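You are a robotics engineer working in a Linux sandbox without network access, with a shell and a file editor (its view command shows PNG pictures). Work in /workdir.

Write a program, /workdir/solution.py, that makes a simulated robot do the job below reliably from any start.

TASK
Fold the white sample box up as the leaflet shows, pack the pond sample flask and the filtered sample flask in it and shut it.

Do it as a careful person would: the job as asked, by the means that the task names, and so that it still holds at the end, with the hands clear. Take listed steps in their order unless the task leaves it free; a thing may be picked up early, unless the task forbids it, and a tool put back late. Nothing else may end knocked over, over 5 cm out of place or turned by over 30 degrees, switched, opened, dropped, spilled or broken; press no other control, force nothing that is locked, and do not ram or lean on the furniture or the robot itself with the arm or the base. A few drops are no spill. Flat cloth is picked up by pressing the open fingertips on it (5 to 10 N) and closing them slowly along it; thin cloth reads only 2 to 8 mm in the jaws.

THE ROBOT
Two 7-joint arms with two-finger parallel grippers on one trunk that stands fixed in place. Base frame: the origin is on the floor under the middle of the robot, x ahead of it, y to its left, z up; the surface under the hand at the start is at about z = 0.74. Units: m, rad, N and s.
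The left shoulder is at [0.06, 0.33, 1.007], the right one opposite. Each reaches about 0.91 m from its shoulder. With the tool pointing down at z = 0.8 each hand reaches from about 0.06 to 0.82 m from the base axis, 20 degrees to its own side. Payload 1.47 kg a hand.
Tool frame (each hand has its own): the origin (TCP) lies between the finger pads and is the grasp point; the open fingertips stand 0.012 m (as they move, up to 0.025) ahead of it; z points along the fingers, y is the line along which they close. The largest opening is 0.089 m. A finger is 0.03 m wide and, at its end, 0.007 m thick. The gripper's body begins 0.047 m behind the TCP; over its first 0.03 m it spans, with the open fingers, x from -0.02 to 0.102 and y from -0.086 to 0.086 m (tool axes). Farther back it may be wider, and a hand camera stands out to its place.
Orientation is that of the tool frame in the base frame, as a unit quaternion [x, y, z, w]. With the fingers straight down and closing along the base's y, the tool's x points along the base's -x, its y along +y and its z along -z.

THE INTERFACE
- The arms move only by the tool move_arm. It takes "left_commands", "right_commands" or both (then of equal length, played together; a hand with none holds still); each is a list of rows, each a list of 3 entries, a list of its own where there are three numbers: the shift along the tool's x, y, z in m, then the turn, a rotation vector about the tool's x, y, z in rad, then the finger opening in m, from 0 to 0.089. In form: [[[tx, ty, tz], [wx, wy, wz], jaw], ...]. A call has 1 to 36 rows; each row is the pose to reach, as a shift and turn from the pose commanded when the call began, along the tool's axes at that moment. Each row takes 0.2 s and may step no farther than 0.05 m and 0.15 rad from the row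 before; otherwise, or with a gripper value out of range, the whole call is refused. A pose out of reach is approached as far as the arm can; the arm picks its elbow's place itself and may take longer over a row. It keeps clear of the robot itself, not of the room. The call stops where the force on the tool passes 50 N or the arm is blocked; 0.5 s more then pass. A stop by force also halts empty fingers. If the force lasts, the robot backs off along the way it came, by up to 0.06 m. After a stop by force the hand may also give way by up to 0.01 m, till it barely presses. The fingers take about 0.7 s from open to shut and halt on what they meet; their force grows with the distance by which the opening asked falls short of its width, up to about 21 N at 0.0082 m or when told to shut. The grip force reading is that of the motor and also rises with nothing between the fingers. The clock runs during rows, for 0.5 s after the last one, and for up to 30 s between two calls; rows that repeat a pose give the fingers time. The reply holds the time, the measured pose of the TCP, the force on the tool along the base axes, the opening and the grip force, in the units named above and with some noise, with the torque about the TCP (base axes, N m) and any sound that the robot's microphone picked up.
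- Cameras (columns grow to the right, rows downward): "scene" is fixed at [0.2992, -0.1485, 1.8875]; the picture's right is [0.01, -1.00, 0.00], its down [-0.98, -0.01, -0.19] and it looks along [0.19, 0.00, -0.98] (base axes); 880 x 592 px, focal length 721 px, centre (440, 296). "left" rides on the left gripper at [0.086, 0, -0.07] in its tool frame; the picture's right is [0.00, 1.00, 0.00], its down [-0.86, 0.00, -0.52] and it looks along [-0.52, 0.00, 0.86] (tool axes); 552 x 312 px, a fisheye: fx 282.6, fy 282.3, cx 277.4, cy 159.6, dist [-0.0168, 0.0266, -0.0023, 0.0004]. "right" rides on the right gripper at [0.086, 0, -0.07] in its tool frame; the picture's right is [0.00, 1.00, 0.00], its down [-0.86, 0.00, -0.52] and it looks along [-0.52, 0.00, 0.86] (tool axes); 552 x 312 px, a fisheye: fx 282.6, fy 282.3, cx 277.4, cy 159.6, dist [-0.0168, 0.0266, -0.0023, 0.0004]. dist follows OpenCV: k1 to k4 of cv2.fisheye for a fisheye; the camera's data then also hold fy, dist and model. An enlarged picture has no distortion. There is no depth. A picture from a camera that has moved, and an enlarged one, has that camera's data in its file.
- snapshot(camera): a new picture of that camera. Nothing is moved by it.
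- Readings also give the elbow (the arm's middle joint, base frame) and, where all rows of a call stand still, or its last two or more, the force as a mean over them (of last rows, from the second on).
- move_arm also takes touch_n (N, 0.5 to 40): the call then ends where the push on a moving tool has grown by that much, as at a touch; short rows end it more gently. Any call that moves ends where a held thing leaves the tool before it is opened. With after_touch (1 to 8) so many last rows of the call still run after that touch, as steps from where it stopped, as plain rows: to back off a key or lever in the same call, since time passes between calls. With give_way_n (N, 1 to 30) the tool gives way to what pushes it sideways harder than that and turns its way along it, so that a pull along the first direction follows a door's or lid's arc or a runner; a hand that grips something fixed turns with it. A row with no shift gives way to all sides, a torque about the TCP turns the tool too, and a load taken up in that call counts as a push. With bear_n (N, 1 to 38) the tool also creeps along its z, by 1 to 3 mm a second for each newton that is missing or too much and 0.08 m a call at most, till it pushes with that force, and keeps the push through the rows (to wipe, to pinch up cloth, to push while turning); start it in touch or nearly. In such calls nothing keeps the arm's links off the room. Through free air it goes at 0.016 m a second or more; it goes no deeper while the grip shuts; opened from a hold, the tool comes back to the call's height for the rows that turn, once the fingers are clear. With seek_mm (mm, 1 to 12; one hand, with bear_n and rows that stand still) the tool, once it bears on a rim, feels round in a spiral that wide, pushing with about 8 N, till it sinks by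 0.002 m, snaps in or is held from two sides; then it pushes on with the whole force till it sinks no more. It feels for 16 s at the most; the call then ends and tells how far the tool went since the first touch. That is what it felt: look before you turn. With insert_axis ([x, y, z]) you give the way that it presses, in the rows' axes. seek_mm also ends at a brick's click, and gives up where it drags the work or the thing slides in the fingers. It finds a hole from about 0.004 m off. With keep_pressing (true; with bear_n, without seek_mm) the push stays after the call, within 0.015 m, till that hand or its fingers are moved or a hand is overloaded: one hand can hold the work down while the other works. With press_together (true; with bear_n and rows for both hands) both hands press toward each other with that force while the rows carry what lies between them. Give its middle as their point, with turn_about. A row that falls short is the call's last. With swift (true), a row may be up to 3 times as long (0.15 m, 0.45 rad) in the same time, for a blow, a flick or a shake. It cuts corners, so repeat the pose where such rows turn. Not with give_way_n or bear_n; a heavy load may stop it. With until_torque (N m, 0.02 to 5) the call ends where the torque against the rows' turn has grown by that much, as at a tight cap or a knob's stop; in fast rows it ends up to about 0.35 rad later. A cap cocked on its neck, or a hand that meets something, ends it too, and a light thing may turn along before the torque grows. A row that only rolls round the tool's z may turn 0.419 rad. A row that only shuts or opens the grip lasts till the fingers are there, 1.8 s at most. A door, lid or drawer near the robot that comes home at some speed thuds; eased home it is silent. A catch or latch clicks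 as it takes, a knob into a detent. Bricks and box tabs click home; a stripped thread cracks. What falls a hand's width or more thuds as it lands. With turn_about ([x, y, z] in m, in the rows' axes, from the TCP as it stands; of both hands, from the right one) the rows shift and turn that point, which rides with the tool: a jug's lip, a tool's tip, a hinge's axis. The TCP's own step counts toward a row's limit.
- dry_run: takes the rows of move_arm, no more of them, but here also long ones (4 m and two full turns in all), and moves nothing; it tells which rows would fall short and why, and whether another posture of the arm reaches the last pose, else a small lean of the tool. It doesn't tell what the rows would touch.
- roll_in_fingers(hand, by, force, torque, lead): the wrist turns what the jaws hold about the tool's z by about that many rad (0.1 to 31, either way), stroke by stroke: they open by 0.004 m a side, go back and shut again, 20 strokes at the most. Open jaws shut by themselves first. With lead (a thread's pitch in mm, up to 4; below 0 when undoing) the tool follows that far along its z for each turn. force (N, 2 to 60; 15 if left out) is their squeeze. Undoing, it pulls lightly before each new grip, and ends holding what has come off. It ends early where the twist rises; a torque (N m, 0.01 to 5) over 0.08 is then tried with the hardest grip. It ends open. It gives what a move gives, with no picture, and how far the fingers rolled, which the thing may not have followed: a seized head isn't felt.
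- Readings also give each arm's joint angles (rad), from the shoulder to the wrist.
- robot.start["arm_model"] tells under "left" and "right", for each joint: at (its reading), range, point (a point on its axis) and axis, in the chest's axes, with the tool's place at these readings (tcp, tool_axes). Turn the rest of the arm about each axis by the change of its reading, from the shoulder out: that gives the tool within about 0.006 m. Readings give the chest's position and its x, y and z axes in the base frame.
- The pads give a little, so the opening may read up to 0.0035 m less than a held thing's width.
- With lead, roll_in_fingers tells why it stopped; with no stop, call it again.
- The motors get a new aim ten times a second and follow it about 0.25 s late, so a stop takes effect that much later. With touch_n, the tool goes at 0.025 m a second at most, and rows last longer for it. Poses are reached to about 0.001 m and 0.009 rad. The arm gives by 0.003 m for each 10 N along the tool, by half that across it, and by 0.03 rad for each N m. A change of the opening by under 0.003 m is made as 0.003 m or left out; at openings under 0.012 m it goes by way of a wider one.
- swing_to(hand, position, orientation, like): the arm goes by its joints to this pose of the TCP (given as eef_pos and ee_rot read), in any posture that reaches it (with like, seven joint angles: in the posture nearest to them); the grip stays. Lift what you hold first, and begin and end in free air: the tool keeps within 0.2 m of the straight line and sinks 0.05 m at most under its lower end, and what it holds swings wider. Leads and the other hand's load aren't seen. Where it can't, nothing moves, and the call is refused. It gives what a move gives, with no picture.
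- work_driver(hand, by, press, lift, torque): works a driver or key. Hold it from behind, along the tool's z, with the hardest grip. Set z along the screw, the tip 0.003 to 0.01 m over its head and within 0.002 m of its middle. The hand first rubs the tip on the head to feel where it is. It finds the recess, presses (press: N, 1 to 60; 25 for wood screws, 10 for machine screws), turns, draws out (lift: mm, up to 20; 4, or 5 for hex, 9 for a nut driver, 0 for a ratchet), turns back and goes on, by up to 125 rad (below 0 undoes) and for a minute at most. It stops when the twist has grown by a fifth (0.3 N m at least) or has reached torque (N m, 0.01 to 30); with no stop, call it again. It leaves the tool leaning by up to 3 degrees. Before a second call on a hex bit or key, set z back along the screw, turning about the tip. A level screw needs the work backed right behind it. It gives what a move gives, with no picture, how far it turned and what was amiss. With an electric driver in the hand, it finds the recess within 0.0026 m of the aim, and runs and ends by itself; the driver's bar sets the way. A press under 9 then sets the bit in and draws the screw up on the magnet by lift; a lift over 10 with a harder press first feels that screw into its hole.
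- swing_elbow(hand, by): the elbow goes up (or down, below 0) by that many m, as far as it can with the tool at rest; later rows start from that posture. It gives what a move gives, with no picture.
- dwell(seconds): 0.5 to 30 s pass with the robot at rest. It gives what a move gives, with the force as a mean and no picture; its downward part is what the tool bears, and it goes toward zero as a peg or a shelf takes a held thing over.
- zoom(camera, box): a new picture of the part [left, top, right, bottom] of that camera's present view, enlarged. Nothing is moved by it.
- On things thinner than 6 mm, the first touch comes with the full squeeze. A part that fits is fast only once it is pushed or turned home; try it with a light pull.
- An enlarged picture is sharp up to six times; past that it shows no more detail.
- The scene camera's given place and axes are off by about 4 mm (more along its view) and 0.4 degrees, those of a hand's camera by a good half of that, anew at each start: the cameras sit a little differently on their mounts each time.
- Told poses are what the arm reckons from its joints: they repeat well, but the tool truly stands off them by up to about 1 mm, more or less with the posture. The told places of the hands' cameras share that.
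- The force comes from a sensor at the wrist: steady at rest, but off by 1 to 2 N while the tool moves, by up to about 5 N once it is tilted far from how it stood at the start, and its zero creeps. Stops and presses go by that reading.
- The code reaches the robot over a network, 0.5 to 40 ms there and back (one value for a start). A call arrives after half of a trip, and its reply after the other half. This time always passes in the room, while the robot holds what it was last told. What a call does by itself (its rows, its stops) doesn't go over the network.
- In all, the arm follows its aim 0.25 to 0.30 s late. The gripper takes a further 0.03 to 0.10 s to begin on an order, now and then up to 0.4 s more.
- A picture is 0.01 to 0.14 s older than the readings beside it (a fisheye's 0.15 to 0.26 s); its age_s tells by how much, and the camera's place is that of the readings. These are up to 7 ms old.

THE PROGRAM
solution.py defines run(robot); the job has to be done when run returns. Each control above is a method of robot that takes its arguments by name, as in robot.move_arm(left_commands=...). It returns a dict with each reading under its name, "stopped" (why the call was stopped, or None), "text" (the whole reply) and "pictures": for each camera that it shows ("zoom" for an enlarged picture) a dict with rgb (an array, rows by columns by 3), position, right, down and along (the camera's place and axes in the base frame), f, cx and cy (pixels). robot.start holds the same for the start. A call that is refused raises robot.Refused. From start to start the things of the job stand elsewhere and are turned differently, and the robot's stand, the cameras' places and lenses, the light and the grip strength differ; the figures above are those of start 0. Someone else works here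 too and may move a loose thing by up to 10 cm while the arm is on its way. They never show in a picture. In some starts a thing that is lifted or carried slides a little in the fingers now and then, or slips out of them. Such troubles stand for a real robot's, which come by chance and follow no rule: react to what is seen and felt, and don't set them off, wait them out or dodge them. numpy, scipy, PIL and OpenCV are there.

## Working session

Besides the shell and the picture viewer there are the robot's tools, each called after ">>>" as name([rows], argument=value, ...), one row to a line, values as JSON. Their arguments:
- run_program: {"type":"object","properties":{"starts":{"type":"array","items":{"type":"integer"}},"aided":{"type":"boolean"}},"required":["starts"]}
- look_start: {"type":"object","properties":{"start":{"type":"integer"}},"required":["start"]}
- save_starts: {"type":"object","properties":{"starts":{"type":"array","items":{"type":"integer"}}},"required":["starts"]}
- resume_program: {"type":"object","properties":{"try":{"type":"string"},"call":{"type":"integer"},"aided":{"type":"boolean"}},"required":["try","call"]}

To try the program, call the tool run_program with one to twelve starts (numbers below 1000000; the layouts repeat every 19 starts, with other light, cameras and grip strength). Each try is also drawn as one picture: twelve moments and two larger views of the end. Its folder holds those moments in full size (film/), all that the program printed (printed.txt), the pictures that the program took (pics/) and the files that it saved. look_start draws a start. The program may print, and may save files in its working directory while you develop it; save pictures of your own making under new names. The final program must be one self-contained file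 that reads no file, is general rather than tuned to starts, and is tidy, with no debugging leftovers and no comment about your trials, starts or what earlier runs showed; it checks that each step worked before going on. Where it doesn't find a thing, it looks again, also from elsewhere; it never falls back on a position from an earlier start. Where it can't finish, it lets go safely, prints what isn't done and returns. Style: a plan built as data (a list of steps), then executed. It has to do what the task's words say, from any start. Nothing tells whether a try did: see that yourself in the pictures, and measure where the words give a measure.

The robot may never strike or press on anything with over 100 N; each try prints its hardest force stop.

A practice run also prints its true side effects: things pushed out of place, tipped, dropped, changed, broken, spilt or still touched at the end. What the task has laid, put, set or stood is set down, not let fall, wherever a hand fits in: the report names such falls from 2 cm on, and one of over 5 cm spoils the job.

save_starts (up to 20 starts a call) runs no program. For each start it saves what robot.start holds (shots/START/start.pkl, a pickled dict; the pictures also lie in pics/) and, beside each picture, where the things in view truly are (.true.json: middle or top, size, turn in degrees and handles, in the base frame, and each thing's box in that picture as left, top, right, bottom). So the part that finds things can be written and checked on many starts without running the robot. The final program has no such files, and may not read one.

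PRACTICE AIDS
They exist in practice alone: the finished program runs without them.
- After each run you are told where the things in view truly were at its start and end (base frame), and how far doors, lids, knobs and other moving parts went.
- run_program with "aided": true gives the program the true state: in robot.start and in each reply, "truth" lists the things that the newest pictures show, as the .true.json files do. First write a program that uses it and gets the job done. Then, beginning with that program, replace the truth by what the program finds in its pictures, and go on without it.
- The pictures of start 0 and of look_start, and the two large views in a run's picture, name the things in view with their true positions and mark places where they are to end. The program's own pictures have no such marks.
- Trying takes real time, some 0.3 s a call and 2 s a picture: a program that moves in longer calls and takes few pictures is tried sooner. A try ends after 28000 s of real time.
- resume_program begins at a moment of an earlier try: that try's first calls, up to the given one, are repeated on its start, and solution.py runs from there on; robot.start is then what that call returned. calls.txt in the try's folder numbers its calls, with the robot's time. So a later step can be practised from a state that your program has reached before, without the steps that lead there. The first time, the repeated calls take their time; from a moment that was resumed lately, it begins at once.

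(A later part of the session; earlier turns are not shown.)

```bash
cd /workdir; sed -n 1,340p dev/job.py
```

```text
def fingertip(point, rot, toward=None, jaw=0.0):
    """The pose that has the shut tip's lowest corner at the height of `point`, and its middle
    over that point or else its foremost corner in the direction `toward` level with it."""
    corners = np.array([[x, y, 0.0] for x in (-0.014, 0.014) for y in (-0.007 - jaw / 2, 0.007 + jaw / 2)]) @ rot.T
    position = np.asarray(point, float) - rot[:, 2] * reach(jaw) - UP * corners[:, 2].min()
    if toward is not None:
        position = position - toward * (corners @ toward).max()
    return position, rot, jaw


def heel(point, rot, jaw=0.0):
    """The pose that has the fingertips' edge on the side away from the camera at `point`."""
    return point - rot[:, 2] * reach(jaw) + rot[:, 0] * 0.014, rot, jaw


def blank_at(middle, yaw):
    """The flat blank with the middle of its length at this point."""
    return Box(middle - turn(UP, yaw) @ [0, MIDDLE, 0], yaw)


# A fingertip that holds the card down: its place, its camera's side and its lean, in the box's axes.
Hold = namedtuple("Hold", "place camera lean jaw force", defaults=((0, 0), 0.0, 30))

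# How a panel is folded: the hold, the middle of its free edge and how far that is from the crease, the folding
# hand's camera side, its lean, its place along the edge, and the angle from which the panel springs back upright.
Fold = namedtuple("Fold", "hold edge length camera lean aside degrees", defaults=(None,) * 3)
FOLDS = {
    **{f"{side} side": Fold(Hold((-0.045 * x, 0), (0, -1), (0, -22)), (0.146 * x, 0), 0.0595, (0, 1), (0, 15), (0, 0.028), 151)
       for side, x in SIDES.items()},
    **{f"{side} wing": Fold(Hold((-0.04 * x, 0.187), (-1, 0), (0, -24)), (0.1335 * x, 0.2155), 0.0515, (0, 1), (15 * x, 12), (0, 0), 163)
       for side, x in SIDES.items()},
    "flap": Fold(Hold((0.04, 0.19), (0, -1), (18, 0)), (0, 0.315), 0.0514, (-1, 0), (-15, 0), (-0.035, 0), 110),
    "inner wall": Fold(Hold((0, 0.045), (-1, 0), (0, 17)), (0, -0.195), 0.062, (-1, 0)),
}
FLOOR_HOLD = Hold((-0.015, -0.005), (0, -1), (0, -12), force=25)


class Job:
    """The actions and checks that the plan is made of. The box is folded with its front wall
    toward the left hand and its lid toward the right hand."""

    front, back = HANDS

    def __init__(self, robot):
        self.arms = Arms(robot)
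        self.eyes = Eyes(self.arms)
        self.box = blank_at(np.array([0.5, -0.15, TABLE]), 180)  # only where the first look is aimed
        self.edge = None
        self.flasks = {}
        self.fallen = set()
        self.packed = set()

    # Looking

    def clear(self, *boxes):
        """A height at which the hands pass over the box."""
        return max(TABLE + 0.17, max(box.corners()[:, 2].max() for box in (self.box, *boxes)) + 0.06)

    def withdraw(self, level, heading=90):
        """Both hands up and apart, each over its own end of the box with its camera on it."""
        arms, corners = self.arms, self.box.corners()
        low, high = corners.min(0), corners.max(0)
        x, y = np.clip((low + high)[:2] / 2, [0.4, -0.3], [0.58, 0.05])
        spots = {h: np.array([x, y + SIDE[h] * max(0.14, (high[1] - low[1]) / 2 - 0.06), level]) for h in HANDS}
        arms.follow({h: [offset(arms.aim[h], UP * max(0, level - 0.04 - arms.aim[h][0][2])), (spots[h], *arms.aim[h][1:])] for h in HANDS})
        arms.travel({h: (spots[h], attitude(SIDE[h] * heading), OPEN) for h in HANDS}, level)

    def look(self, folds=None):
        """See where the box is and how it is folded, which may be as before, as in `folds` or neither."""
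        guesses = [self.box] + ([self.box.folded(folds)] if folds else [])
        level = self.clear(*guesses) + 0.02
        for height, heading in ((level, 90), (TABLE + 0.27, 45), (TABLE + 0.27, 0)):
            self.withdraw(height, heading)
            seen = recognise(self.eyes.take(), guesses)
            if seen:
                self.box = seen
                return
        raise Trouble("the box is not to be seen")

    def survey(self):
        """Find the blank, the cameras' true places and the table's edge."""
        for hand in HANDS:
            self.arms.straighten(hand)
        self.look()
        self.box, views = Box(self.box.origin, self.box.yaw), []
        for height, heading in ((0.25, 90), (0.2, 0), (0.14, -45), (0.1, 30), (0.12, 90)):
            self.withdraw(TABLE + height, heading)
            views += self.eyes.take()
        self.box = self.eyes.calibrate(views, self.box)
        self.feel_edge()

    def surveyed(self):
        return self.edge is not None

    def feel_edge(self):
        """Find the table's near edge with a fingertip, where the blank keeps farthest from it."""
        arms, corners = self.arms, self.box.corners()
        y = max(np.arange(-0.18, 0.05, 0.02), key=lambda y: corners[abs(corners[:, 1] - y) < 0.1, 0].min(initial=0.4))
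        self.withdraw(self.clear())
        arms.travel({self.back: fingertip([0.235, y, TABLE + 0.015], attitude(-90))}, self.clear())
        if not arms.touch(self.back, -UP * 0.028) and not arms.touch(self.back, [0.25, 0, 0]):
            raise Trouble("the table's edge was not felt")
        self.edge = arms.pose(self.back)[0][0] + 0.009
        arms.follow({self.back: [offset(arms.aim[self.back], [-0.005, 0, z]) for z in (0, 0.05)]})

    def view_of(self, spot, height):
        """A picture of the table around this spot, from the left hand."""
        arms = self.arms
        home = arms.shoulder[self.front][:2] - spot[:2]
        position = np.r_[spot[:2] + unit(home) * max(0, np.linalg.norm(home) - 0.6), TABLE + height]
        arms.travel({self.front: (position, attitude(75), OPEN)}, TABLE + 0.17)
        return self.eyes.take(self.front)[0]

    def sight(self, view, name, spot, within):
        """Note where this picture shows a flask, if it does. One that has fallen may lie on its label."""
        for label_up in (True, False) if name in self.fallen else (True,):
            score, centre, yaw = spot_flask(view, name, spot[:2] - within, spot[:2] + within, label_up)
            if score > 0.15:
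                self.flasks[name] = centre, yaw
                return True
        return False

    def find(self, name):
        """Look for a flask where it was last seen, then all over the table to the left of the box."""
        last = [(self.flasks[name][0], 0.17)] if name in self.flasks else []
        left = max(0.1, self.box.origin[1] + 0.1)
        spots = (0.54, 0.08), (0.54, 0.22), (0.4, -0.05), (0.66, -0.05), (0.68, 0.2), (0.4, 0.25)
        for spot, height in last + [(np.array([x, left + y]), 0.25) for x, y in spots]:
            if self.sight(self.view_of(spot, height), name, spot, 0.3):
                return self.flasks[name]
        raise Trouble("the %s is not to be seen" % name)

    def found(self, name):
        return name in self.flasks

    # Holding and letting go

    def rise(self, hand, by=0.03):
        self.arms.anchor(hand)
        self.arms.follow({hand: [offset(self.arms.aim[hand], UP * by)]}, step=0.015)
        self.arms.anchor(hand)

    def hover(self, poses):
        self.arms.travel({h: offset(pose, UP * 0.008) for h, pose in poses.items()}, self.clear())

    def land(self, hand):
        """Bring a hovering fingertip down; tells whether it met the card or the table."""
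        if self.arms.touch(hand, -UP * 0.014):
            return True
        self.arms.follow({hand: [offset(self.arms.aim[hand], UP * 0.005)]})
        return False

    def bear(self, hand, force):
        """Keep a landed fingertip pressed down. The arm's give brings most of the force first, lest it overshoot."""
        arms = self.arms
        arms.follow({hand: [offset(arms.aim[hand], -UP * 0.7 * force * GIVE)]}, step=0.002)
        arms.follow({hand: [arms.aim[hand]] * 10}, bear_n=force, keep_pressing=True, insert_axis=(arms.aim[hand][1].T @ -UP).tolist())

    def hold_down(self, holder, hold, other=None, landing=False):
        """Press the card on the table with one hand, while the other comes over its own pose.
        With `landing` that one comes down as well; the result tells whether it met the table."""
        poses = {holder: fingertip(self.box.at(*hold.place, CARD), self.box.attitude(hold.camera, hold.lean), jaw=hold.jaw)}
        self.hover({**poses, OTHER[holder]: other} if other else poses)
        if not self.land(holder):
            raise Trouble("the holding fingertip did not meet the card")
        landed = landing and self.land(OTHER[holder])
        self.bear(holder, hold.force)
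        return landed

    def release(self, hand, by=0.02, lift=0.06):
        """Open the fingers a little and draw them back along their length."""
        arms = self.arms
        arms.anchor(hand)
        opened = offset(arms.aim[hand], 0, min(OPEN, arms.pose(hand)[2] + by))
        arms.move({hand: [opened] * 3 + [offset(opened, -opened[1][:, 2] * lift)]}, step=0.02)
        arms.anchor(hand)

    def let_go(self):
        """After trouble: set down a flask that is still held, and take the hands off, the higher one first."""
        arms = self.arms
        if arms.carrying and arms.pose(self.front)[2] > 0.01:
            arms.move({self.front: [offset(arms.aim[self.front], -UP * 0.12)]}, step=0.004, touch_n=3)
        arms.carrying = False
        for hand in sorted(HANDS, key=lambda h: -arms.pose(h)[0][2]):
            if arms.pose(hand)[0][2] < self.clear():
                self.release(hand)

    # Moving the box

    def place(self, name):
        """The bench, for the walls: near side just over the table's edge, as far right as the left hand works well.
        The stand, for the lid: near wing well over or well inside the table's edge."""
        x = self.edge + np.interp(self.edge, [0.3, 0.35], [0.125, 0.115])
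        y = max(-0.19, min(-0.16, 0.33 - np.sqrt(0.66 ** 2 - (x - 0.06) ** 2)))
        if name == "stand":
            x, y = self.edge + (0.16 if self.edge < 0.33 else 0.1), y + 0.13
        return Box([x, y, TABLE], 180)

    def lies_at(self, name, slack=0.012):
        return np.linalg.norm(self.box.origin - self.place(name).origin) < slack and abs(wrap(self.box.yaw - 180)) < 330 * slack

    def slide_to(self, name):
        if self.box.folds["far side"] > 50:
            self.slide_tray(self.place(name))
        else:
            self.slide_blank()

    def route(self):
        """The blank's poses on its way to the bench; a long turn is made where there is room for it."""
        turning = (180 - self.box.yaw + 135) % 360 - 135
        start, end = self.box.at(0, MIDDLE, 0), self.place("bench").at(0, MIDDLE, 0)
        stops = [np.r_[start, self.box.yaw], np.r_[end, self.box.yaw + turning]]
        if abs(turning) > 70:
            for left in (turning, np.clip(turning, -85, 85)):
                aside = np.interp(abs(left), [0, 85, 175], [0, 0.12, 0])
                stops.insert(-1, np.r_[max(0.45, self.edge + 0.08), end[1] + aside, end[2], stops[-1][3] - left])
        route = [self.box]
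        for a, b in zip(stops, stops[1:]):
            length = np.linalg.norm((b - a) * [1, 1, 0, 0.003])
            route += [blank_at((a + t * (b - a))[:3], (a + t * (b - a))[3]) for t in span(0, 1, 0.008 / max(length, 0.008))]
        return route

    def slide_blank(self):
        """Clamp the flat blank between two fingertips in opposite nooks of its outline, and slide
        it along its route for as long as the hands stay abreast and within reach."""
        arms, route, choices = self.arms, self.route(), []
        for s in (1, -1):
            pair = [(np.array([0.0915 * s, -0.1455, 0]), np.array([-0.7 * s, 0.7, 0])),
                    (np.array([-0.12 * s, 0.1433, 0]), np.array([0.9 * s, -0.45, 0]))]
            pair.sort(key=lambda nook: -self.box.at(*nook[0])[1])
            abreast = [b.along(*(pair[0][0] - pair[1][0]))[1] > 0.19
                       and all(arms.distance(h, b.at(*nook)) < 0.7 for h, (nook, _) in zip(HANDS, pair)) for b in route] + [False]
            choices.append((abreast.index(False), -max(self.box.at(*nook)[0] for nook, _ in pair), s, dict(zip(HANDS, pair))))
        count, _, _, nooks = max(choices)
        if not count:
            raise Trouble("the blank lies out of the hands' reach")
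        route, halfway = route[:count], route[count // 2]
        camera = {h: np.sign(halfway.along(0, 1) @ (halfway.at(*nooks[h][0]) - arms.shoulder[h] - [0, 0.1 * SIDE[h], 0])) for h in HANDS}

        def grip(box, hand, depth):
            return fingertip(box.at(*(nooks[hand][0] + nooks[hand][1] * depth)), box.attitude((0, camera[hand])))

        def slide(stages, step):
            arms.follow({h: [offset(grip(box, h, depth), UP * (sunk[h] + z)) for box, depth, z in stages] for h in HANDS}, step=step)

        self.hover({h: grip(self.box, h, -0.013) for h in HANDS})
        for hand in HANDS:
            self.land(hand)
        sunk = {h: (arms.pose(h)[0] - grip(self.box, h, 0)[0])[2] - 0.001 for h in HANDS}
        slide([(route[0], -0.013, 0), (route[0], 0.003, 0)], 0.003)
        slide([(box, 0.003, 0) for box in route], 0.01)
        self.box = route[-1]
        slide([(self.box, -0.005, 0.001), (self.box, -0.005, 0.03)], 0.008)

    def slide_tray(self, goal):
        """Pinch the far side and slide the box by it."""
        arms, box, hand = self.arms, self.box, self.back
        change = np.r_[(goal.origin - box.origin)[:2], wrap(goal.yaw - box.yaw)]
        x = -0.0865 - 0.04 * cos(box.folds["far side"])

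        def pinch(t, jaw):
            moved = box.changed(change * t)
            return offset(fingertip(moved.at(x, 0, 0.035), moved.attitude((0, 1))), 0, jaw)

        aside = np.r_[arms.aim[self.front][0][0], max(box.origin[1], goal.origin[1]) + 0.25, self.clear()]
        arms.follow({self.front: [(aside, *arms.aim[self.front][1:])]})
        arms.travel({hand: pinch(0, 0.04)}, self.clear())
        arms.follow({hand: [pinch(0, 0.0)] * 4 + [pinch(t, 0.0) for t in span(0, 1, 0.1)]}, step=0.015, swivel=0.06)
        self.box = box.changed(change)
        self.release(hand, 0.03)

    # Folding the walls, the wings and the flap

    def lift(self, name, preload=13):
        """Press a fingertip against a flat panel's edge and take the edge up by friction."""
        arms, box, fold = self.arms, self.box, FOLDS[name]
        hand = self.front if name in LATCHED else self.back
        outward = box.along(*PANELS[name][1])
        beside = fingertip(box.at(*fold.edge, 0) + outward * 0.007, box.attitude(fold.camera), -outward)
        landed = self.hold_down(OTHER[hand], fold.hold, beside, landing=True)
        level = arms.pose(hand)[0][2]
        arms.follow({hand: [offset(arms.aim[hand], -UP * 0.001 - outward * way) for way in (0, 0.003)]}, step=0.004)
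        for _ in range(16):  # the push bends the arm upward: keep the fingertip on the table, or level beyond its edge
            sink = (7 - arms.force(hand)[2]) * GIVE if landed else max(0.0, arms.pose(hand)[0][2] - level)
            arms.follow({hand: [offset(arms.aim[hand], -outward * 0.002 - UP * sink)] * 3})
            if arms.force(hand) @ outward > preload:
                break
        else:
            raise Trouble("the fingertip did not meet the edge of the %s" % name)
        radius = fold.length - 0.0035
        arms.follow({hand: [offset(arms.aim[hand], radius * (outward * (cos(a) - 1) + UP * sin(a))) for a in span(0, 55, 0.17 / fold.length)]})
        arms.follow({hand: [offset(arms.aim[hand], outward * 0.04 + UP * 0.005)]}, step=0.01)
        arms.anchor(hand)
        self.rise(OTHER[hand])

    def lifted(self, name):
        return self.box.height(name) > 0.017

    def crease(self, name):
        """Push a lifted panel over, far past upright, and keep it there until its crease has set."""
        arms, box, fold, hand = self.arms, self.box, FOLDS[name], self.back
        outward, length = box.along(*PANELS[name][1]), fold.length
        pivot = box.at(*np.add(fold.edge, fold.aside), CARD / 2) - outward * length

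        def pushing(angle):
            if angle <= 90:
                across, high = length * cos(angle) + 0.0015 * sin(angle) + 0.005, max(0.003, length * sin(angle) - 0.026)
            else:
                contact = length - np.interp(angle, [90, 125], [0.026, 0.015])
                across, high = contact * cos(angle) + 0.0015 * sin(angle), contact * sin(angle) - 0.0015 * cos(angle)
                across += 0.005 * max(0, (125 - angle) / 35)
            rot = box.attitude(fold.camera, np.multiply(fold.lean, np.interp(angle, [40, 105], [0, 1])))
            return fingertip(pivot + outward * across + UP * high, rot, -outward)

        self.hold_down(self.front, fold.hold, offset(pushing(20), outward * 0.012 - UP * 0.007))
        arms.follow({hand: [pushing(a) for a in span(12, fold.degrees, 8)]}, step=0.01)
        arms.wait(10)
        arms.follow({hand: [pushing(a) for a in span(fold.degrees, 60, 8)]}, step=0.02)
        arms.anchor(hand)
        self.rise(self.front)

    def turn_ears(self, end, degrees=146, slope=87):
        """Turn in the ears at one end of the box, with the fingers as a fork."""
        arms, box, y = self.arms, self.box, ENDS[end]
        hand = self.front if end == "front" else self.back
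        self.hold_down(OTHER[hand], Hold((0, 0.19 if end == "front" else -0.17), (0, -y), jaw=0.07, force=20))
        for side, x in SIDES.items():
            start = max(0, box.folds[f"{side} {end} ear"])
            if start > EAR_IN:
                continue
            axis, foot = box.along(x * cos(slope), 0, sin(slope)), box.at(0.0865 * x, 0.068 * y, CARD / 2)

            def fork(angle, jaw, slack=0.0, height=0.044):
                tip = foot + axis * height + turn(axis, x * y * angle) @ box.along(0, 0.041 * y)
                return tip + UP * reach(jaw), turn(UP, x * y * (angle + slack)) @ box.attitude((0, x * y)), jaw

            arms.travel({hand: fork(start, 0.035, height=0.075)}, TABLE + 0.12)
            arms.follow({hand: [fork(start, jaw) for jaw in (0.035, 0.02, 0.008, 0.008)]}, step=0.015)
```

```bash
cd /workdir; sed -n 340,680p dev/job.py
```

```text
            arms.follow({hand: [fork(start, jaw) for jaw in (0.035, 0.02, 0.008, 0.008)]}, step=0.015)
            arms.follow({hand: [fork(a, 0.008, 10) for a in span(start, degrees, 7)]})
            arms.wait(8)
            arms.follow({hand: [fork(a, 0.008) for a in span(degrees, 88, 7)] + [fork(88, 0.03)] * 2 + [fork(88, 0.03, height=0.08)]}, step=0.015)
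            arms.anchor(hand)
        self.rise(OTHER[hand])

    def roll_front(self):
        """Raise the front wall, roll the inner wall over the ears, then pinch and press it till its tabs click in."""
        arms, box, hand, holder = self.arms, self.box, self.front, self.back

        def inner_finger(y, z, jaw, lean, depth=0.0, up=0.0):
            """The pose that has a point of the finger nearer the lid here: `up` from its tip, `depth` behind its pad."""
            rot = box.attitude((-1, 0), (0, -lean))
            across = rot[:, 1] * np.sign(rot[:, 1] @ box.along(0, 1))
            return box.at(-0.045, y, z) - rot[:, 2] * (reach(jaw) - up) - across * (jaw / 2 + depth), rot, jaw

        def raising(wall):
            slope = wall + np.interp(wall, [0, 15], [25, 42])
            out, up = (0.0615, 0.015) if wall <= 45 else (0.052, 0.01)
            return inner_finger(-0.0715 - 0.062 * cos(wall) - out * cos(slope), 0.0015 + 0.062 * sin(wall) + out * sin(slope),
                                0.0, np.interp(wall, [20, 45], [35, 12]), np.interp(wall, [50, 80], [0.0135, 0.007]), up)

        def rolling(bend):
            y = -0.071 + 0.037 * sin(bend) - 0.002 * cos(bend)
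            z = np.interp(bend, [100, 160], [0.067, 0.063]) + 0.037 * cos(bend) + 0.002 * sin(bend)
            jaw = np.clip(y + 0.076 + max(0, 100 - bend) * 0.001, 0.013, 0.055)
            return inner_finger(y, z, jaw, np.interp(bend, [110, 170], [10, 0]), np.interp(bend, [60, 100], [0.007, 0]))

        def straddling(y, z, jaw=OPEN):
            """The pose that has the tip of the finger farther from the lid here."""
            return inner_finger(y + jaw * cos(22), z + jaw * sin(22), jaw, 22)

        if box.folds["inner wall"] < 50:
            self.hold_down(holder, FOLDS["inner wall"].hold, offset(raising(0), box.along(0, -0.02, -0.008)))
            arms.follow({hand: [raising(a) for a in span(-4, 88, 4)]}, step=0.01)
            arms.wait(2)
            arms.follow({hand: [rolling(55)]}, step=0.005)
            arms.follow({hand: [rolling(b) for b in span(55, 170, 4)]}, step=0.01)
        else:  # it is curled over the ears already
            self.hold_down(holder, Hold((0, 0.15), (-1, 0), (0, 10)), straddling(-0.13, 0.027))
            arms.follow({hand: [straddling(-0.078, 0.035)] + [straddling(-0.075, 0.055, jaw) for jaw in np.linspace(OPEN, 0.042, 10)]}, step=0.005)
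            arms.follow({hand: [rolling(b) for b in span(100, 170, 4)]}, step=0.01)
        for _ in range(8):
            arms.follow({hand: [inner_finger(-0.068, 0.029, 0.0, 0)] * 12})
            if arms.pose(hand)[2] < 0.011:
                break
        if arms.pose(hand)[2] > 0.02:
            raise Trouble("the inner wall did not fold down against the front wall")
        self.rise(holder)
        rot = box.attitude((0, 1), (17, 0))
        arms.follow({holder: [offset(arms.aim[holder], box.along(0, 0.03, 0.05))]})
        arms.follow({holder: arms.way_to(holder, fingertip(box.at(0.068, 0.06, 0.09), rot), TABLE + 0.1)
                     + [fingertip(box.at(0.068, -0.064, z), rot) for z in (0.09, 0.073)]})
        self.land(holder)
        clicks, pinch = arms.clicks, offset(arms.aim[hand], -UP * 0.01)
        self.bear(holder, 33)
        for jaw in 3 * (0.007, 0.008, 0.009, 0.01, 0.0):  # easing the pinch lets the inner wall slide down
            arms.follow({hand: [offset(pinch, 0, jaw)] * 8})
            if arms.clicks > clicks:
                break
        else:
            raise Trouble("the inner wall's tabs did not click into their slots")
        arms.anchor(hand)
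        self.rise(holder)
        arms.follow({holder: [offset(arms.aim[holder], box.along(0, 0.2, 0.05))]})
        self.release(hand)

    # The lid

    def lid_point(self, wall, lid, length, x=0.0):
        """A point on the lid's outer face, `length` from its hinge, with back wall and lid folded so far."""
        slope = wall + lid
        return self.box.at(x, 0.0715 + 0.0592 * cos(wall) + length * cos(slope) + 0.0015 * sin(slope),
                           0.0015 + 0.0592 * sin(wall) + length * sin(slope) - 0.0015 * cos(slope))

    def behind_lid(self, slope):
        """The fingertip's pose that holds the lid at this slope: 0 flat on the table, 180 shut."""
        wall = np.interp(slope, [0, 100], [0, 90])
        if slope < 65:
            point = self.lid_point(wall, slope - wall, 0.1344) - 0.016 * self.box.along(0, sin(25), cos(25))
        else:
            point = self.lid_point(wall, slope - wall, np.interp(slope, [65, 110], [0.118, 0.052]))
        return heel(point, self.box.attitude((0, 1), (0, min(25, 172 - slope))))

    def lift_lid(self):
        """Take the lid off the table by its near wing, far enough for a fingertip to get behind it."""
        arms, box, hand = self.arms, self.box, self.back

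        def lifting(slope, jaw):
            tip = self.lid_point(0.8 * slope, 0.2 * slope, 0.068, 0.083) + 0.03 * box.along(0, -sin(slope), cos(slope))
            rot = box.attitude((0, 1), (0, 30 - slope))
            return tip - rot[:, 2] * reach(0.0), rot, jaw

        self.hold_down(self.front, FLOOR_HOLD, lifting(0, 0.04))
        arms.follow({hand: [lifting(0, 0.04)] + [lifting(0, 0.0)] * 4 + [lifting(a, 0.0) for a in span(0, 52, 3)]})
        arms.wait(8)
        arms.follow({hand: [lifting(a, 0.0) for a in span(52, 25, 5)]})
        self.release(hand, 0.04, 0.05)
        self.rise(self.front)

    def raise_lid(self):
        """Push the back wall upright from behind the lid and keep it there until its crease has set."""
        arms, box, hand = self.arms, self.box, self.back
        self.hold_down(self.front, FLOOR_HOLD, offset(self.behind_lid(10), box.along(0, 0.05, -0.008)))
        arms.follow({hand: [self.behind_lid(a) for a in span(7, 102, 3)]}, step=0.015)
        arms.wait(8)
        arms.follow({hand: [self.behind_lid(a) for a in span(102, 35, 6)] + [offset(self.behind_lid(35), box.along(0, 0.07))]}, step=0.025)
        arms.anchor(hand)
        self.rise(self.front)

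    def shut(self):
        """Bring the lid over with one hand while the other stops the box and tucks the flap in, then press the lid level."""
        arms, box, helper, hand = self.arms, self.box, self.front, self.back

        def stopping(y, z, lean=40):
            return heel(box.at(0, y, z), box.attitude((0, -1), (0, -lean)), 0.05)

        def tucking(slope, flap, length):
            """The fingertips' pose on the flap's outer face, `length` from its hinge."""
            point = self.lid_point(89, slope - 89, 0.1329) + length * box.along(0, cos(slope + flap), sin(slope + flap))
            point = point + 0.0015 * box.along(0, sin(slope + flap) - sin(slope), cos(slope) - cos(slope + flap))
            return heel(point, box.attitude((0, -1), (0, -12)), 0.05)

        self.hover({helper: stopping(-0.085, 0.052), hand: offset(self.behind_lid(30), box.along(0, 0.04))})
        arms.follow({helper: [stopping(-0.0735, 0.052)], hand: [self.behind_lid(30)]}, step=0.01)
        arms.follow({hand: [self.behind_lid(a) for a in span(30, 148, 3)]}, step=0.015)
        if np.linalg.norm(arms.force(hand)) > 15:
            arms.follow({hand: [self.behind_lid(a) for a in span(148, 35, 6)] + [offset(self.behind_lid(35), box.along(0, 0.07))]})
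            raise Trouble("the lid is caught on its way down")
        arms.follow({helper: [stopping(-0.1, 0.075, 33), stopping(-0.105, 0.105, 26), stopping(-0.095, 0.135, 19)]
                     + [tucking(148, a, 0.038) for a in span(30, 110, 8)]})
        slopes = span(148, 162, 2)
        arms.follow({hand: [self.behind_lid(a) for a in slopes],
                     helper: [tucking(a, 110, np.interp(a, [148, 162], [0.038, 0.028])) for a in slopes]})
        arms.follow({helper: [offset(arms.aim[helper], box.along(0, -y)) for y in (0.005, 0.01, 0.015, 0.05, 0.13)]})
        arms.follow({hand: [self.behind_lid(a) for a in span(162, 180, 2)] + [offset(self.behind_lid(180), -UP * 0.001)] * 3})
        arms.wait(5)
        self.rise(hand, 0.02)
        arms.follow({hand: [fingertip(box.at(0, -0.04, z), box.attitude((0, 1))) for z in (0.085, 0.07, 0.066, 0.063, 0.0613, 0.0613)]}, step=0.015)
        arms.wait(3)
        self.rise(hand)

    def is_level(self):
        return self.box.folds["back wall"] + self.box.folds["lid"] > 175

    # The flasks

    def room(self, centre, yaw):
        """How far the axis of a flask lying so keeps from all that the blank and the hands will sweep over."""
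        swept = [box.corners() for box in self.route()]
        swept.append([self.place("bench").at(x, y, 0) for x in np.linspace(-0.125, 0.105, 9) for y in (-0.235, -0.19, -0.14)])
        swept = cKDTree(np.vstack(swept)[:, :2])
        return np.min([swept.query(centre[..., :2] + k * np.array([cos(yaw), sin(yaw)]))[0] for k in (-0.025, 0, 0.025)], axis=0)

    def way_is_clear(self):
        return all(self.room(*flask) > 0.04 for flask in self.flasks.values())

    def park(self):
        """Lay the flask that is most in the way on the nearest bare spot of the table that is not."""
        name = min(self.flasks, key=lambda name: self.room(*self.flasks[name]))
        spots = grid((self.edge, -0.1), (0.8, 0.45), 0.004, TABLE)
        fit = (self.room(spots, 0) > 0.048) & (self.arms.distance(self.front, spots) < 0.68) & (spots[..., 0] > self.edge + 0.06)
        for other, (centre, _) in self.flasks.items():
            fit &= (other == name) | (np.linalg.norm(spots - centre, axis=-1) > 0.1)
        for y in (0.15, 0.28):
            free = spots[fit & bare(self.view_of(np.array([self.edge + 0.17, y]), 0.25), spots, 0.004)]
            if len(free):
                self.find(name)
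                return self.carry(name, free[np.linalg.norm(free - self.flasks[name][0], axis=1).argmin()], 0)
        raise Trouble("there is no bare spot for the %s" % name)

    def hemmed_in(self, name):
        """Whether the box's walls stand where the open fingers would have to go."""
        centre, yaw = self.flasks[name]
        fingers = [centre + turn(UP, yaw) @ [x, y, 0] for x in (-0.02, 0.02) for y in (-0.06, 0.06)]
        return not self.in_tray(name) and min(map(self.box.gap_to, fingers)) < 0

    def grip(self, name):
        """Close the fingers on a flask's width, checking from just above that it still lies between them."""
        arms, hand, opening = self.arms, self.front, 0.048 if self.in_tray(name) else 0.058
        for _ in range(4):
            centre, yaw = self.flasks[name]
            if self.hemmed_in(name):
                raise Trouble("there is no room for the fingers between the box and the %s" % name)
            home = arms.shoulder[hand][:2] - centre[:2]
            rot = attitude(across_heading(yaw), unit(home) * np.interp(np.linalg.norm(home), [0.68, 0.8], [0, 20]))
            grasp = offset(fingertip(centre + UP * 0.005, rot, jaw=0.038), 0, opening)
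            arms.travel({hand: offset(grasp, UP * 0.04)}, TABLE + 0.13)
            if not self.sight(self.eyes.take(hand)[0], name, centre, 0.15):
                self.find(name)
            elif np.linalg.norm(self.flasks[name][0] - centre) < 0.006 and abs(wrap(self.flasks[name][1] - yaw)) < 13:
                break
        else:
            raise Trouble("the %s does not stay where it is seen" % name)
        if arms.touch(hand, -UP * 0.04):
            self.rise(hand, 0.002)
        arms.follow({hand: [offset(arms.aim[hand], 0, 0.0)]})
        if not 0.012 < arms.pose(hand)[2] < 0.045:
            raise Trouble("the fingers did not close on the %s" % name)
        return centre, across_heading(yaw)

    def carry(self, name, place, direction):
        """Carry a flask low over the table, higher only over the box's wall, and set it down at `place`."""
        arms, hand = self.arms, self.front
        centre, heading = self.grip(name)
        position, rot, _ = arms.aim[hand]
        swivel, way, top = across_heading(direction) - heading, [], 0.026 if self.in_tray(name) else 0.077
        for t in np.r_[0, span(0, 1, 0.012 / max(np.linalg.norm(place - centre), 0.002 * abs(swivel), 0.012))]:
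            spot = centre + t * (place - centre)
            spot[2] = TABLE + np.interp(self.box.gap_to(spot), [0.06, 0.08], [top, 0.026])
            rotation = turn(UP, t * swivel)
            way.append((spot + rotation @ (position - centre), rotation @ rot, 0.0))
        arms.carrying = True
        stopped = arms.move({hand: way + [(place + UP * 0.015 + rotation @ (position - centre), *way[-1][1:])]}, step=0.02)
        self.flasks[name] = np.r_[arms.pose(hand)[0][:2], TABLE], direction
        if stopped:
            self.fallen.add(name)
            self.let_go()
            self.find(name)
            raise Trouble("carrying the %s was cut short (%s)" % (name, stopped))
        arms.touch(hand, -UP * 0.025)
        arms.carrying = False
        self.release(hand, 0.009, 0.1)
        if np.linalg.norm(self.find(name)[0] - place) > 0.025:
            raise Trouble("the %s does not lie where it was set down" % name)

    def in_tray(self, name):
        return all(abs(self.box.local(self.flasks[name][0])[:2]) < [0.075, 0.055])

    def nudge(self, name, place, direction):
        """Slide a flask along the tray's floor, with both fingertips on top of it."""
        arms, hand = self.arms, self.front
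        centre, yaw = self.flasks[name]
        swivel, middle = angle_between(yaw, direction), centre + turn(UP, yaw) @ [-0.009, 0, 0.045]
        arms.travel({hand: fingertip(middle, attitude(across_heading(direction + 90) - swivel), jaw=0.035)}, TABLE + 0.13)
        if not arms.touch(hand, -UP * 0.03):
            raise Trouble("the fingertips did not meet the %s" % name)
        self.bear(hand, 7)
        position, rot, jaw = arms.pose(hand)
        arms.follow({hand: [(centre + t * (place - centre) * [1, 1, 0] + turn(UP, t * swivel) @ (position - centre),
                             turn(UP, t * swivel) @ rot, jaw) for t in span(0, 1, 0.05)]}, bear_n=7)
        self.rise(hand, 0.06)

    def pack(self, name, x):
        """Lay a flask in its half of the tray. One that has fallen in is slid clear of the walls, taken up and set down."""
        place, direction = self.box.at(x, 0.003, CARD), self.box.yaw + 90
        centre, yaw = self.find(name)
        if self.hemmed_in(name):
            self.slide_to("bench")
        elif self.in_tray(name) and (abs(self.box.local(centre)[0] - x) > 0.005 or abs(angle_between(yaw, direction)) > 12):
            self.nudge(name, place, direction)
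        else:
            self.carry(name, place, direction)
            self.packed.add(name)

    def is_packed(self, name, _):
        return name in self.packed and self.in_tray(name)


def angle_between(first, second):
    """The shorter turn that lays a line in the first direction along one in the second."""
    return wrap(2 * (second - first)) / 2


def across_heading(yaw):
    """Of the left hand's two headings that close the fingers across this direction, the one that suits its wrist."""
    return 45 + angle_between(45, yaw)


# A step: what it is for, its action and arguments, its check (called with the same arguments), where the box
# has to lie for it, and the folds that it leaves, each as (least angle that will do, usual angle).
Step = namedtuple("Step", "text action arguments check place folds tries", defaults=((), None, None, {}, 6))
EAR_IN = 72


def folding(name, place, least, usual):
    return [Step("lift the " + name, Job.lift, (name,), Job.lifted, place, {name: (-10, 24)}),
            Step("fold up the " + name, Job.crease, (name,), None, place, {name: (least, usual)})]


PLAN = [
    Step("find the box and the table's edge", Job.survey, (), Job.surveyed, tries=2),
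    *[Step("find the " + name, Job.find, (name,), Job.found, tries=2) for name in FLASKS],
    Step("lay the flasks out of the way", Job.park, (), Job.way_is_clear, tries=7),
    Step("lay the blank square at the table's edge", Job.slide_to, ("bench",), Job.lies_at, tries=7),
    *folding("far side", "bench", 73, 83),
    *folding("near side", "bench", 73, 84),
    *[Step("turn in the %s ears" % end, Job.turn_ears, (end,), None, "bench", {f"{side} {end} ear": (EAR_IN, 88) for side in SIDES})
      for end in ENDS],
    Step("lift the inner wall", Job.lift, ("inner wall",), Job.lifted, "bench", {"inner wall": (-30, 21)}),
    Step("fold the front wall up and latch it", Job.roll_front, (), None, "bench", {name: (a - 8, a) for name, a in LATCHED.items()}),
    Step("make room for the lid", Job.slide_to, ("stand",), Job.lies_at),
    *folding("flap", "stand", 52, 64),
    *folding("near wing", "stand", 82, 91),
    *folding("far wing", "stand", 82, 91),
    Step("lift the lid", Job.lift_lid, (), None, "stand", {"back wall": (10, 15)}),
    Step("fold up the back wall", Job.raise_lid, (), None, "stand", {"back wall": (32, 42)}),
    *[Step("pack the " + name, Job.pack, (name, x), Job.is_packed, tries=9) for name, x in zip(FLASKS, (0.029, -0.029))],
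    Step("tuck in the wings and the flap and shut the lid", Job.shut, (), Job.is_level, "stand",
         {"back wall": (82, 89), "lid": (82, 91), "flap": (40, 89), "near wing": (70, 88), "far wing": (70, 88)}),
]


def is_done(job, step):
    return (all(job.box.folds[name] > least for name, (least, _) in step.folds.items())
            and (not step.check or step.check(job, *step.arguments)))


def carry_out(job, step):
    """Act and look until the step's checks are met."""
    for attempt in range(step.tries):
        if is_done(job, step):
            return
        try:
            if step.place and not job.lies_at(step.place, 0.015 if attempt else 0.03):
                job.slide_to(step.place)
                job.look()
            step.action(job, *step.arguments)
        except Trouble as trouble:
            print("Trying to %s: %s." % (step.text, trouble))
            job.let_go()
        job.look({name: usual for name, (_, usual) in step.folds.items()})
    if not is_done(job, step):
        raise Trouble("it did not come about in %d tries" % step.tries)


def run(robot):
    job = Job(robot)
    for number, step in enumerate(PLAN):
        try:
            carry_out(job, step)
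        except Trouble as trouble:
            job.let_go()
            print("Stopped: %s. Not done: %s." % (trouble, "; ".join(left.text for left in PLAN[number:])))
            return
    print("The box is folded and shut, with both flasks in it.")
```

```bash
cd /workdir; cat dev/model.py dev/eyes.py
```

```text
def mirrored(corners, x=1, y=1):
    return [(a * x, b * y) for a, b in corners]


def symmetric(corners):
    """The whole outline, from its half on the X > 0 side."""
    return corners + mirrored(corners, x=-1)[::-1]


CARD = 0.003
EAR = [(0.0895, 0.068), (0.0895, 0.1283), (0.1345, 0.1283), (0.1445, 0.109), (0.1445, 0.068)]
WING = [(0.082, 0.1375), (0.0925, 0.139), (0.102, 0.145), (0.113, 0.158), (0.124, 0.175), (0.1335, 0.1935),
        (0.1335, 0.2375), (0.082, 0.257)]
SIDES = {"near": 1, "far": -1}
ENDS = {"front": -1, "back": 1}

# The flat blank in its own axes. Each panel: (parent, outward direction, place of its crease along that, outline).
PANELS = {
    "floor": (None, None, None, symmetric([(0.0865, -0.0715), (0.0865, 0.0715)])),
    "front wall": ("floor", (0, -1), 0.0715, symmetric([(0.088, -0.0715), (0.088, -0.1305)])),
    "wall top": ("front wall", (0, -1), 0.1305, symmetric([(0.0845, -0.1305), (0.0845, -0.1374)])),
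    "inner wall": ("wall top", (0, -1), 0.1374, symmetric(
        [(0.0845, -0.1374), (0.081, -0.195), (0.064, -0.195), (0.064, -0.198), (0.031, -0.198), (0.031, -0.195)])),
    "back wall": ("floor", (0, 1), 0.0715, symmetric([(0.087, 0.0715), (0.087, 0.1307)])),
    "lid": ("back wall", (0, 1), 0.1307, symmetric([(0.083, 0.1307), (0.083, 0.2636)])),
    "flap": ("lid", (0, 1), 0.2636, symmetric([(0.0775, 0.2636), (0.0657, 0.315)])),
    **{f"{side} side": ("floor", (x, 0), 0.0865, mirrored([(0.0865, -0.069), (0.146, -0.069), (0.146, 0.069), (0.0865, 0.069)], x))
       for side, x in SIDES.items()},
    **{f"{side} {end} ear": (f"{side} side", (0, y), 0.068, mirrored(EAR, x, y)) for side, x in SIDES.items() for end, y in ENDS.items()},
    **{f"{side} wing": ("lid", (x, 0), 0.082, mirrored(WING, x)) for side, x in SIDES.items()},
}
LATCHED = {"front wall": 90, "wall top": 86, "inner wall": 94}
CHAINS = [tuple(LATCHED), ("back wall", "lid")]
CHAINS += [(name,) for name in list(PANELS)[1:] if name not in CHAINS[0] + CHAINS[1]]
MIDDLE = 0.0585  # the Y of the flat blank's middle
FLASKS = {"pond sample flask": "red", "filtered sample flask": "blue"}


class Box:
    """The box's place and folds. Its axes: X toward the near side, Y toward the lid, Z up from the table."""

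    def __init__(self, origin, yaw, folds=None):
        self.origin = np.array(origin, float)
        self.yaw = yaw
        self.axes = turn(UP, yaw)
        self.folds = dict(folds or {name: 0.0 for name in PANELS if name != "floor"})

    def at(self, x, y, z):
        return self.origin + self.along(x, y, z)

    def along(self, x, y, z=0.0):
        return self.axes @ np.array([x, y, z], float)

    def local(self, point):
        return (np.asarray(point) - self.origin) @ self.axes

    def attitude(self, camera, lean=(0.0, 0.0)):
        side = self.along(*camera)
        return attitude(np.degrees(np.arctan2(side[1], side[0])), self.along(*lean)[:2])

    def frames(self):
        """For each panel the rotation and the shift that take it from the flat blank to its place."""
        rots, shifts = {"floor": self.axes}, {"floor": self.origin}
        for name, fold in self.folds.items():
            parent, out, crease, _ = PANELS[name]
            pivot = np.array([out[0] * crease, out[1] * crease, CARD / 2])
            bend = turn((out[1], -out[0], 0), fold)
            rots[name], shifts[name] = rots[parent] @ bend, shifts[parent] + rots[parent] @ (pivot - bend @ pivot)
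        return np.array(list(rots.values())), np.array(list(shifts.values()))

    def outlines(self):
        return {name: np.array(PANELS[name][3]) @ rot[:, :2].T + shift for name, rot, shift in zip(PANELS, *self.frames())}

    def corners(self):
        return np.vstack(list(self.outlines().values()))

    def height(self, name):
        return self.outlines()[name][:, 2].max() - self.origin[2]

    def latched(self):
        """Only its tabs keep the front wall upright; without them it springs far back."""
        return self.folds["front wall"] > 72

    def gap_to(self, point):
        """How far a point is outside the box's standing walls, seen from above."""
        return max(abs(self.local(point)[:2]) - [0.088, 0.073]) if self.latched() else np.inf

    def folded(self, folds):
        return Box(self.origin, self.yaw, {**self.folds, **folds})

    def changed(self, by):
        """The box after a change of x, y, yaw and, as far as given, of each fold."""
        folds = {name: self.folds[name] + more for name, more in zip(self.folds, by[3:])}
        return Box(self.origin + [by[0], by[1], 0], self.yaw + by[2], {**self.folds, **folds})


def chart(grain=0.0005, spacing=0.005):
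    """A map of the flat blank's panels, and points along their rims: panel, place, outward normal and crease (0: cut)."""
    atlas, rims = np.full((1400, 1400), -1, np.int8), []
    for number, (_, _, _, corners) in enumerate(PANELS.values()):
        corners = np.array(corners)
        cv2.fillPoly(atlas, [np.round(corners / grain).astype(np.int32) + 700], number)
        for a, b in zip(corners, np.roll(corners, -1, axis=0)):
            normal = unit([b[1] - a[1], a[0] - b[0]]) * np.sign(cv2.contourArea(corners.astype(np.float32), True))
            count = int(np.linalg.norm(b - a) / spacing)
            rims += [[number, *(a + (b - a) * (k + 0.5) / count), *normal] for k in range(count)]
    rims = np.array(rims)

    def panel_at(spots):
        cells = np.clip(spots / grain + 700.5, 0, 1399).astype(int)
        return atlas[cells[..., 1], cells[..., 0]]

    panels, places, normals = rims[:, 0].astype(int), rims[:, 1:3], rims[:, 3:]
    beyond = panel_at(places + normals * 2 * grain)
    return panel_at, panels, places, normals, np.where(beyond < 0, 0, np.maximum(panels, beyond))


panel_at, RIM_PANEL, RIM, RIM_NORMAL, RIM_CREASE = chart()
SHARP = 0.08  # the drop in paleness across two pixels that counts as a clear edge


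class View:
    """One picture of a hand's camera. `pale` is 0 on the table's wood, lit or shaded, and more on card."""

    def __init__(self, picture, hand, pose, mount):
        self.lens, self.hand = picture, hand
        self.remount(mount)
        self.rgb = cv2.GaussianBlur(picture["rgb"].astype(np.float32), (0, 0), 0.7)
        self.free = np.ones(self.rgb.shape[:2], np.float32)
        position, rot, jaw = pose
        for side in (1, -1):
            finger = [[x, side * (jaw / 2 + y), z] for x in (-0.017, 0.017) for y, z in
                      ((-0.002, reach(jaw) + 0.002), (0.009, reach(jaw) + 0.002), (0.022, -0.03), (0.022, -0.05), (-0.002, -0.05))]
            cv2.fillConvexPoly(self.free, cv2.convexHull(self.project(finger @ rot.T + position).astype(np.int32)), 0)
        red, _, blue = cv2.split(self.rgb)
        lit = red > 0.3 * np.percentile(red, 90)
        tint = np.percentile(blue[lit] / red[lit], 15)
        self.wood = np.median(self.rgb[lit & (abs(blue - tint * red) < 0.04 * red)], axis=0)
        self.pale = (blue - red * self.wood[2] / self.wood[0]) / self.wood[0]

    def remount(self, error):
        """Correct the camera's told place by a shift and a turn in its own axes."""
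        axes = np.array([self.lens[k] for k in ("right", "down", "along")], float).T
        self.position = self.lens["position"] + axes @ error[:3]
        self.axes = axes @ cv2.Rodrigues(np.radians(error[3:]))[0]

    def project(self, points):
        lens, local = self.lens, (points - self.position) @ self.axes
        radius = np.hypot(local[..., 0], local[..., 1]) + 1e-12
        angle = np.arctan2(radius, local[..., 2])
        scale = angle * np.polyval([*lens["dist"][::-1], 1], angle ** 2) / radius
        return local[..., :2] * scale[..., None] * [lens["f"], lens["fy"]] + [lens["cx"], lens["cy"]]

    def read(self, image, pixels):
        """The image's values at these pixels; 0 outside it and on the fingers."""
        image, free = (cv2.remap(i, pixels.astype(np.float32), None, cv2.INTER_LINEAR) for i in (image, self.free))
        return image * (free > 0.99)

    def rims(self, box, depth):
        """The rims of the box that should stand out from what lies behind them: their panels, their places on the
        blank, their pixels and normals, and the drop in paleness at each of the pixels within `depth` along the normal."""
        rots, shifts = box.frames()
        eye = np.einsum("pji,pj->pi", rots, self.position - shifts)
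        face = np.where(eye[:, 2] > CARD / 2, CARD, 0.0)

        def struck(rays):
            rays = rays @ rots
            lengths = (face - eye[:, 2])[:, None] / (rays[..., 2] + 1e-12)
            hit = panel_at(eye[:, None, :2] + lengths[..., None] * rays[..., :2]) == np.arange(len(rots))[:, None]
            lengths = np.where(hit & (lengths > 0), lengths, np.inf)
            return lengths.argmin(0), lengths.min(0)

        spots = np.c_[RIM, face[RIM_PANEL]]
        rays = np.einsum("nij,nj->ni", rots[RIM_PANEL], spots) + shifts[RIM_PANEL] - self.position
        ranges = np.linalg.norm(rays, axis=1)
        rays /= ranges[:, None]
        aside = np.cross(rays, np.einsum("nij,nj->ni", rots[RIM_PANEL, :, :2], RIM_NORMAL @ [[0, 1], [-1, 0]]))
        aside *= (np.sign(eye[RIM_PANEL, 2] - CARD / 2) / np.linalg.norm(aside, axis=1) / self.lens["f"])[:, None]
        pixels = self.project(self.position + rays)
        normals = self.project(self.position + rays + aside) - pixels
        normals /= np.linalg.norm(normals, axis=1)[:, None]
        profiles = pixels[:, None] + normals[:, None] * np.arange(-depth - 1, depth + 2)[:, None]
        (panel, inner), (_, outer) = struck(rays - 1.5 * aside), struck(rays + 4 * aside)
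        keep = (panel == RIM_PANEL) & np.isfinite(inner) & (outer > ranges + 0.012) & self.read(self.free, profiles).all(1)
        keep &= np.array([90, *box.folds.values()])[RIM_CREASE] > 30
        pale = self.read(self.pale, profiles)[keep]
        drop = pale[:, :-2] - pale[:, 2:]
        drop = np.where(np.isinf(outer[keep])[:, None], drop, abs(drop))
        return RIM_PANEL[keep], spots[keep], pixels[keep], normals[keep], drop

    def edges(self, box, depth):
        """For the box's rims the nearest clear edges: panels, places on the blank, pixels, normals and weights."""
        panels, spots, pixels, normals, drop = self.rims(box, depth)
        peak = 1 + (drop * (1 - 0.5 * np.linspace(-1, 1, 2 * depth + 1) ** 2))[:, 1:-1].argmax(1)
        before, at, after = (drop[np.arange(len(peak)), peak + k] for k in (-1, 0, 1))
        good = (at > 0.6 * SHARP) & (at > before) & (at > after)
        offset = peak - depth + (after - before) / np.where(good, 4 * at - 2 * before - 2 * after, 1)
        return [a[good] for a in (panels, spots, pixels + normals * offset[:, None], normals, np.minimum(at / SHARP / 2, 1))]


def shown(views, box, panels=PANELS):
    """For each point on the rims of these panels, how clearly the pictures show it: 0 to 1."""
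    wanted = np.array([name in panels for name in PANELS])
    rims = [view.rims(box, 2) for view in views]
    return np.concatenate([np.clip(drop[wanted[panel]].max(1) / SHARP, 0, 1) for panel, *_, drop in rims])


def agreement(views, box):
    return (shown(views, box) - 0.6).sum()


def likeliest(views, boxes):
    return max(boxes, key=lambda box: agreement(views, box))


def adjust(views, model, spread, depths):
    """The changes, each about as free as `spread` says, with which model(changes) lies best on the pictures' edges."""
    scales = np.diag(spread)[np.flatnonzero(spread)]
    changes = np.zeros(len(scales))
    for depth in depths:
        box = model(changes @ scales)
        found = [view.edges(box, depth) for view in views]

        def misfit(changes):
            rots, shifts = model(changes @ scales).frames()
            return np.concatenate([((view.project(np.einsum("nij,nj->ni", rots[panels], spots) + shifts[panels]) - pixels) * normals).sum(1)
                                   for view, (panels, spots, pixels, normals, _) in zip(views, found)])

        errors, step = misfit(changes), 0 * changes
        slopes = np.array([(misfit(changes + nudge) - errors) / 0.01 for nudge in 0.01 * np.eye(len(changes))])
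        for tolerance in np.geomspace(depth / 2, depth / 5, 6):
            weights = 0.5 * np.concatenate([edges[-1] for edges in found]) / (1 + ((errors + step @ slopes) / tolerance) ** 2)
            step = -np.linalg.solve(slopes * weights @ slopes.T + np.eye(len(changes)), slopes * weights @ errors + changes)
        changes = changes + step
    return changes @ scales


def settle(views, box, depths=(12, 6, 3, 3)):
    """The box moved and bent a little so that it lies on the pictures' edges."""
    give = [0.3 if box.height(name) < 0.01 or name in LATCHED and box.latched() else 3 for name in box.folds]
    return box.changed(adjust(views, box.changed, [0.02, 0.02, 5, *give], depths))


def refold(views, box, chain):
    """The box with this chain of creases at the angles that suit the pictures best."""
    steps = np.linspace(0, 90, (10, 8, 5)[len(chain) - 1])
    spread = [0, 0, 0] + [10 * (name in chain) for name in box.folds]
    trials = [box.folded(dict(zip(chain, angles))) for angles in itertools.product(steps, repeat=len(chain))]
    best = likeliest(views, [trial.changed(adjust(views, trial.changed, spread, (12, 4))) for trial in trials])
    best = best.folded(LATCHED) if best.latched() else best
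    return best if agreement(views, best) > agreement(views, box) + 5 else box


def grid(low, high, step, z):
    """Points of a level plane, x along the rows and y along the columns."""
    x, y = np.meshgrid(np.arange(low[0], high[0], step), np.arange(low[1], high[1], step), indexing="ij")
    return np.stack([x, y, np.full_like(x, z)], -1)


def seek(views, box, step=0.005):
    """The likeliest few places of the box anywhere on the table, by its outline from above."""
    points = grid((0.1, -0.8), (0.95, 0.55), step, box.origin[2])
    card = sum(view.read(np.clip(view.pale / 0.1 - 1.5, -1, 1), view.project(points)) for view in views)
    around, found = grid((-0.36, -0.36), (0.36 + step / 2,) * 2, step, 0), []
    for yaw in range(0, 360, 5):
        inside = np.zeros(around.shape[:2], np.uint8)
        for outline in Box((0.36, 0.36, 0), yaw, box.folds).outlines().values():
            cv2.fillPoly(inside, [np.round(outline[:, 1::-1] / step).astype(np.int32)], 1)
        ring = cv2.dilate(inside, np.ones((13, 13))) - inside
        score = cv2.filter2D(np.clip(card, -1, 1), -1, inside / inside.sum() - ring / ring.sum(), borderType=cv2.BORDER_CONSTANT)
        found.append((score.max(), yaw, points[np.unravel_index(score.argmax(), score.shape)]))
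    return [Box(origin, yaw, box.folds) for _, yaw, origin in sorted(found)[-8:]]


def recognise(views, guesses):
    """The box as the pictures show it, starting from these guesses; None if they do not show it."""
    box = likeliest(views, [settle(views, guess) for guess in guesses])
    if shown(views, box).mean() < 0.7:
        box = likeliest(views, [box] + [settle(views, place, (24, 12, 6, 3)) for guess in guesses for place in seek(views, guess)])
    for chain in CHAINS:
        moving = [name for name in PANELS if name in chain or PANELS[name][0] in chain]
        if (1 - shown(views, box, moving)).sum() > 12:
            box = refold(views, box, chain)
    box = settle(views, box, (4, 3))
    clear = shown(views, box)
    return box if clear.sum() > 120 and clear.mean() > 0.7 else None


def spot_flask(view, name, low, high, label_up, step=0.002):
    """A flask's best match within this part of the table: score, middle and the direction of its cap. It is known
    by its cap and the band of that colour on its label or, with its label down, by its cap and its two long sides."""
    red, green, blue = cv2.split(view.rgb / view.wood)
    own, other = (red, green) if FLASKS[name] == "red" else (blue, 1.8 * red)
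    colour = np.clip((own - other) / (own + other + 0.3), 0, 0.35) / 0.35
    points = grid(low, high, step, TABLE)
    caps, tops = (view.read(colour, view.project(points + UP * z)) for z in (0.011, 0.018))
    shades = np.dstack([view.read(weight * np.log((a + 0.05) / (b + 0.05)), view.project(points + UP * 0.018))
                        for weight, a, b in ((8, green, red), (2, blue, green), (1, green, 1))])
    best = (0.0, None, None)
    for yaw in range(0, 360, 6):
        x, y, _ = np.moveaxis(grid((-0.06, -0.06), (0.06 + step / 2,) * 2, step, 0) @ turn(UP, yaw), -1, 0)

        def contrast(image, part, surround):
            return cv2.filter2D(image, -1, part / part.sum() - surround / surround.sum(), borderType=cv2.BORDER_CONSTANT)

        def strip(aside, half=0.028):
            return (abs(x + 0.008) < half) & (abs(y - aside) < 0.003)

        cap = contrast(caps, (abs(x - 0.035) < 0.006) & (abs(y) < 0.008), abs(np.hypot(x - 0.035, y) - 0.017) < 0.003)
        if label_up:
            body = contrast(tops, strip(0.012, 0.022), strip(0.003) | strip(0.021))
        else:
            fainter = np.minimum(*[np.linalg.norm(contrast(shades, strip(0.015 * s), strip(0.021 * s)), axis=-1) for s in (1, -1)])
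            body = fainter / (0.6 + 2 * fainter)
        score = np.maximum(cap, 0) * np.maximum(body, 0)
        if score.max() > best[0]:
            best = (score.max(), points[np.unravel_index(score.argmax(), score.shape)], yaw)
    return best


def bare(view, points, step, half=(0.052, 0.036)):
    """Which points of this grid on the table have nothing but the table's wood around them."""
    red, green, blue = (view.read(channel, view.project(points)) for channel in cv2.split(view.rgb / view.wood))
    wood = (abs(green / (red + 1e-6) - 1) < 0.06) & (abs(blue / (red + 1e-6) - 1) < 0.25) & (red > 0.55)
    size = tuple(2 * round(h / step) + 1 for h in half[::-1])
    return cv2.blur(wood.astype(np.float32), size, borderType=cv2.BORDER_CONSTANT) > 0.985


class Eyes:
    """The hands' cameras, and how each of them sits off its told place."""

    def __init__(self, arms):
        self.arms = arms
        self.mounts = {hand: np.zeros(6) for hand in HANDS}

    def take(self, *hands):
        self.arms.wait(0.5)
        return [View(self.arms.robot.snapshot(camera=h)["pictures"][h], h, self.arms.pose(h), self.mounts[h]) for h in hands or HANDS]

    def calibrate(self, views, blank):
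        """Find the mounts that make these pictures agree about the flat blank; returns the blank."""
        def model(changes):
            self.mounts = dict(zip(HANDS, changes[3:].reshape(2, 6)))
            for view in views:
                view.remount(self.mounts[view.hand])
            return blank.changed(changes[:3])

        return model(adjust(views, model, [0.02, 0.02, 5] + 2 * (3 * [0.0025] + 3 * [0.25]), (16, 10, 6, 3, 3)))
```

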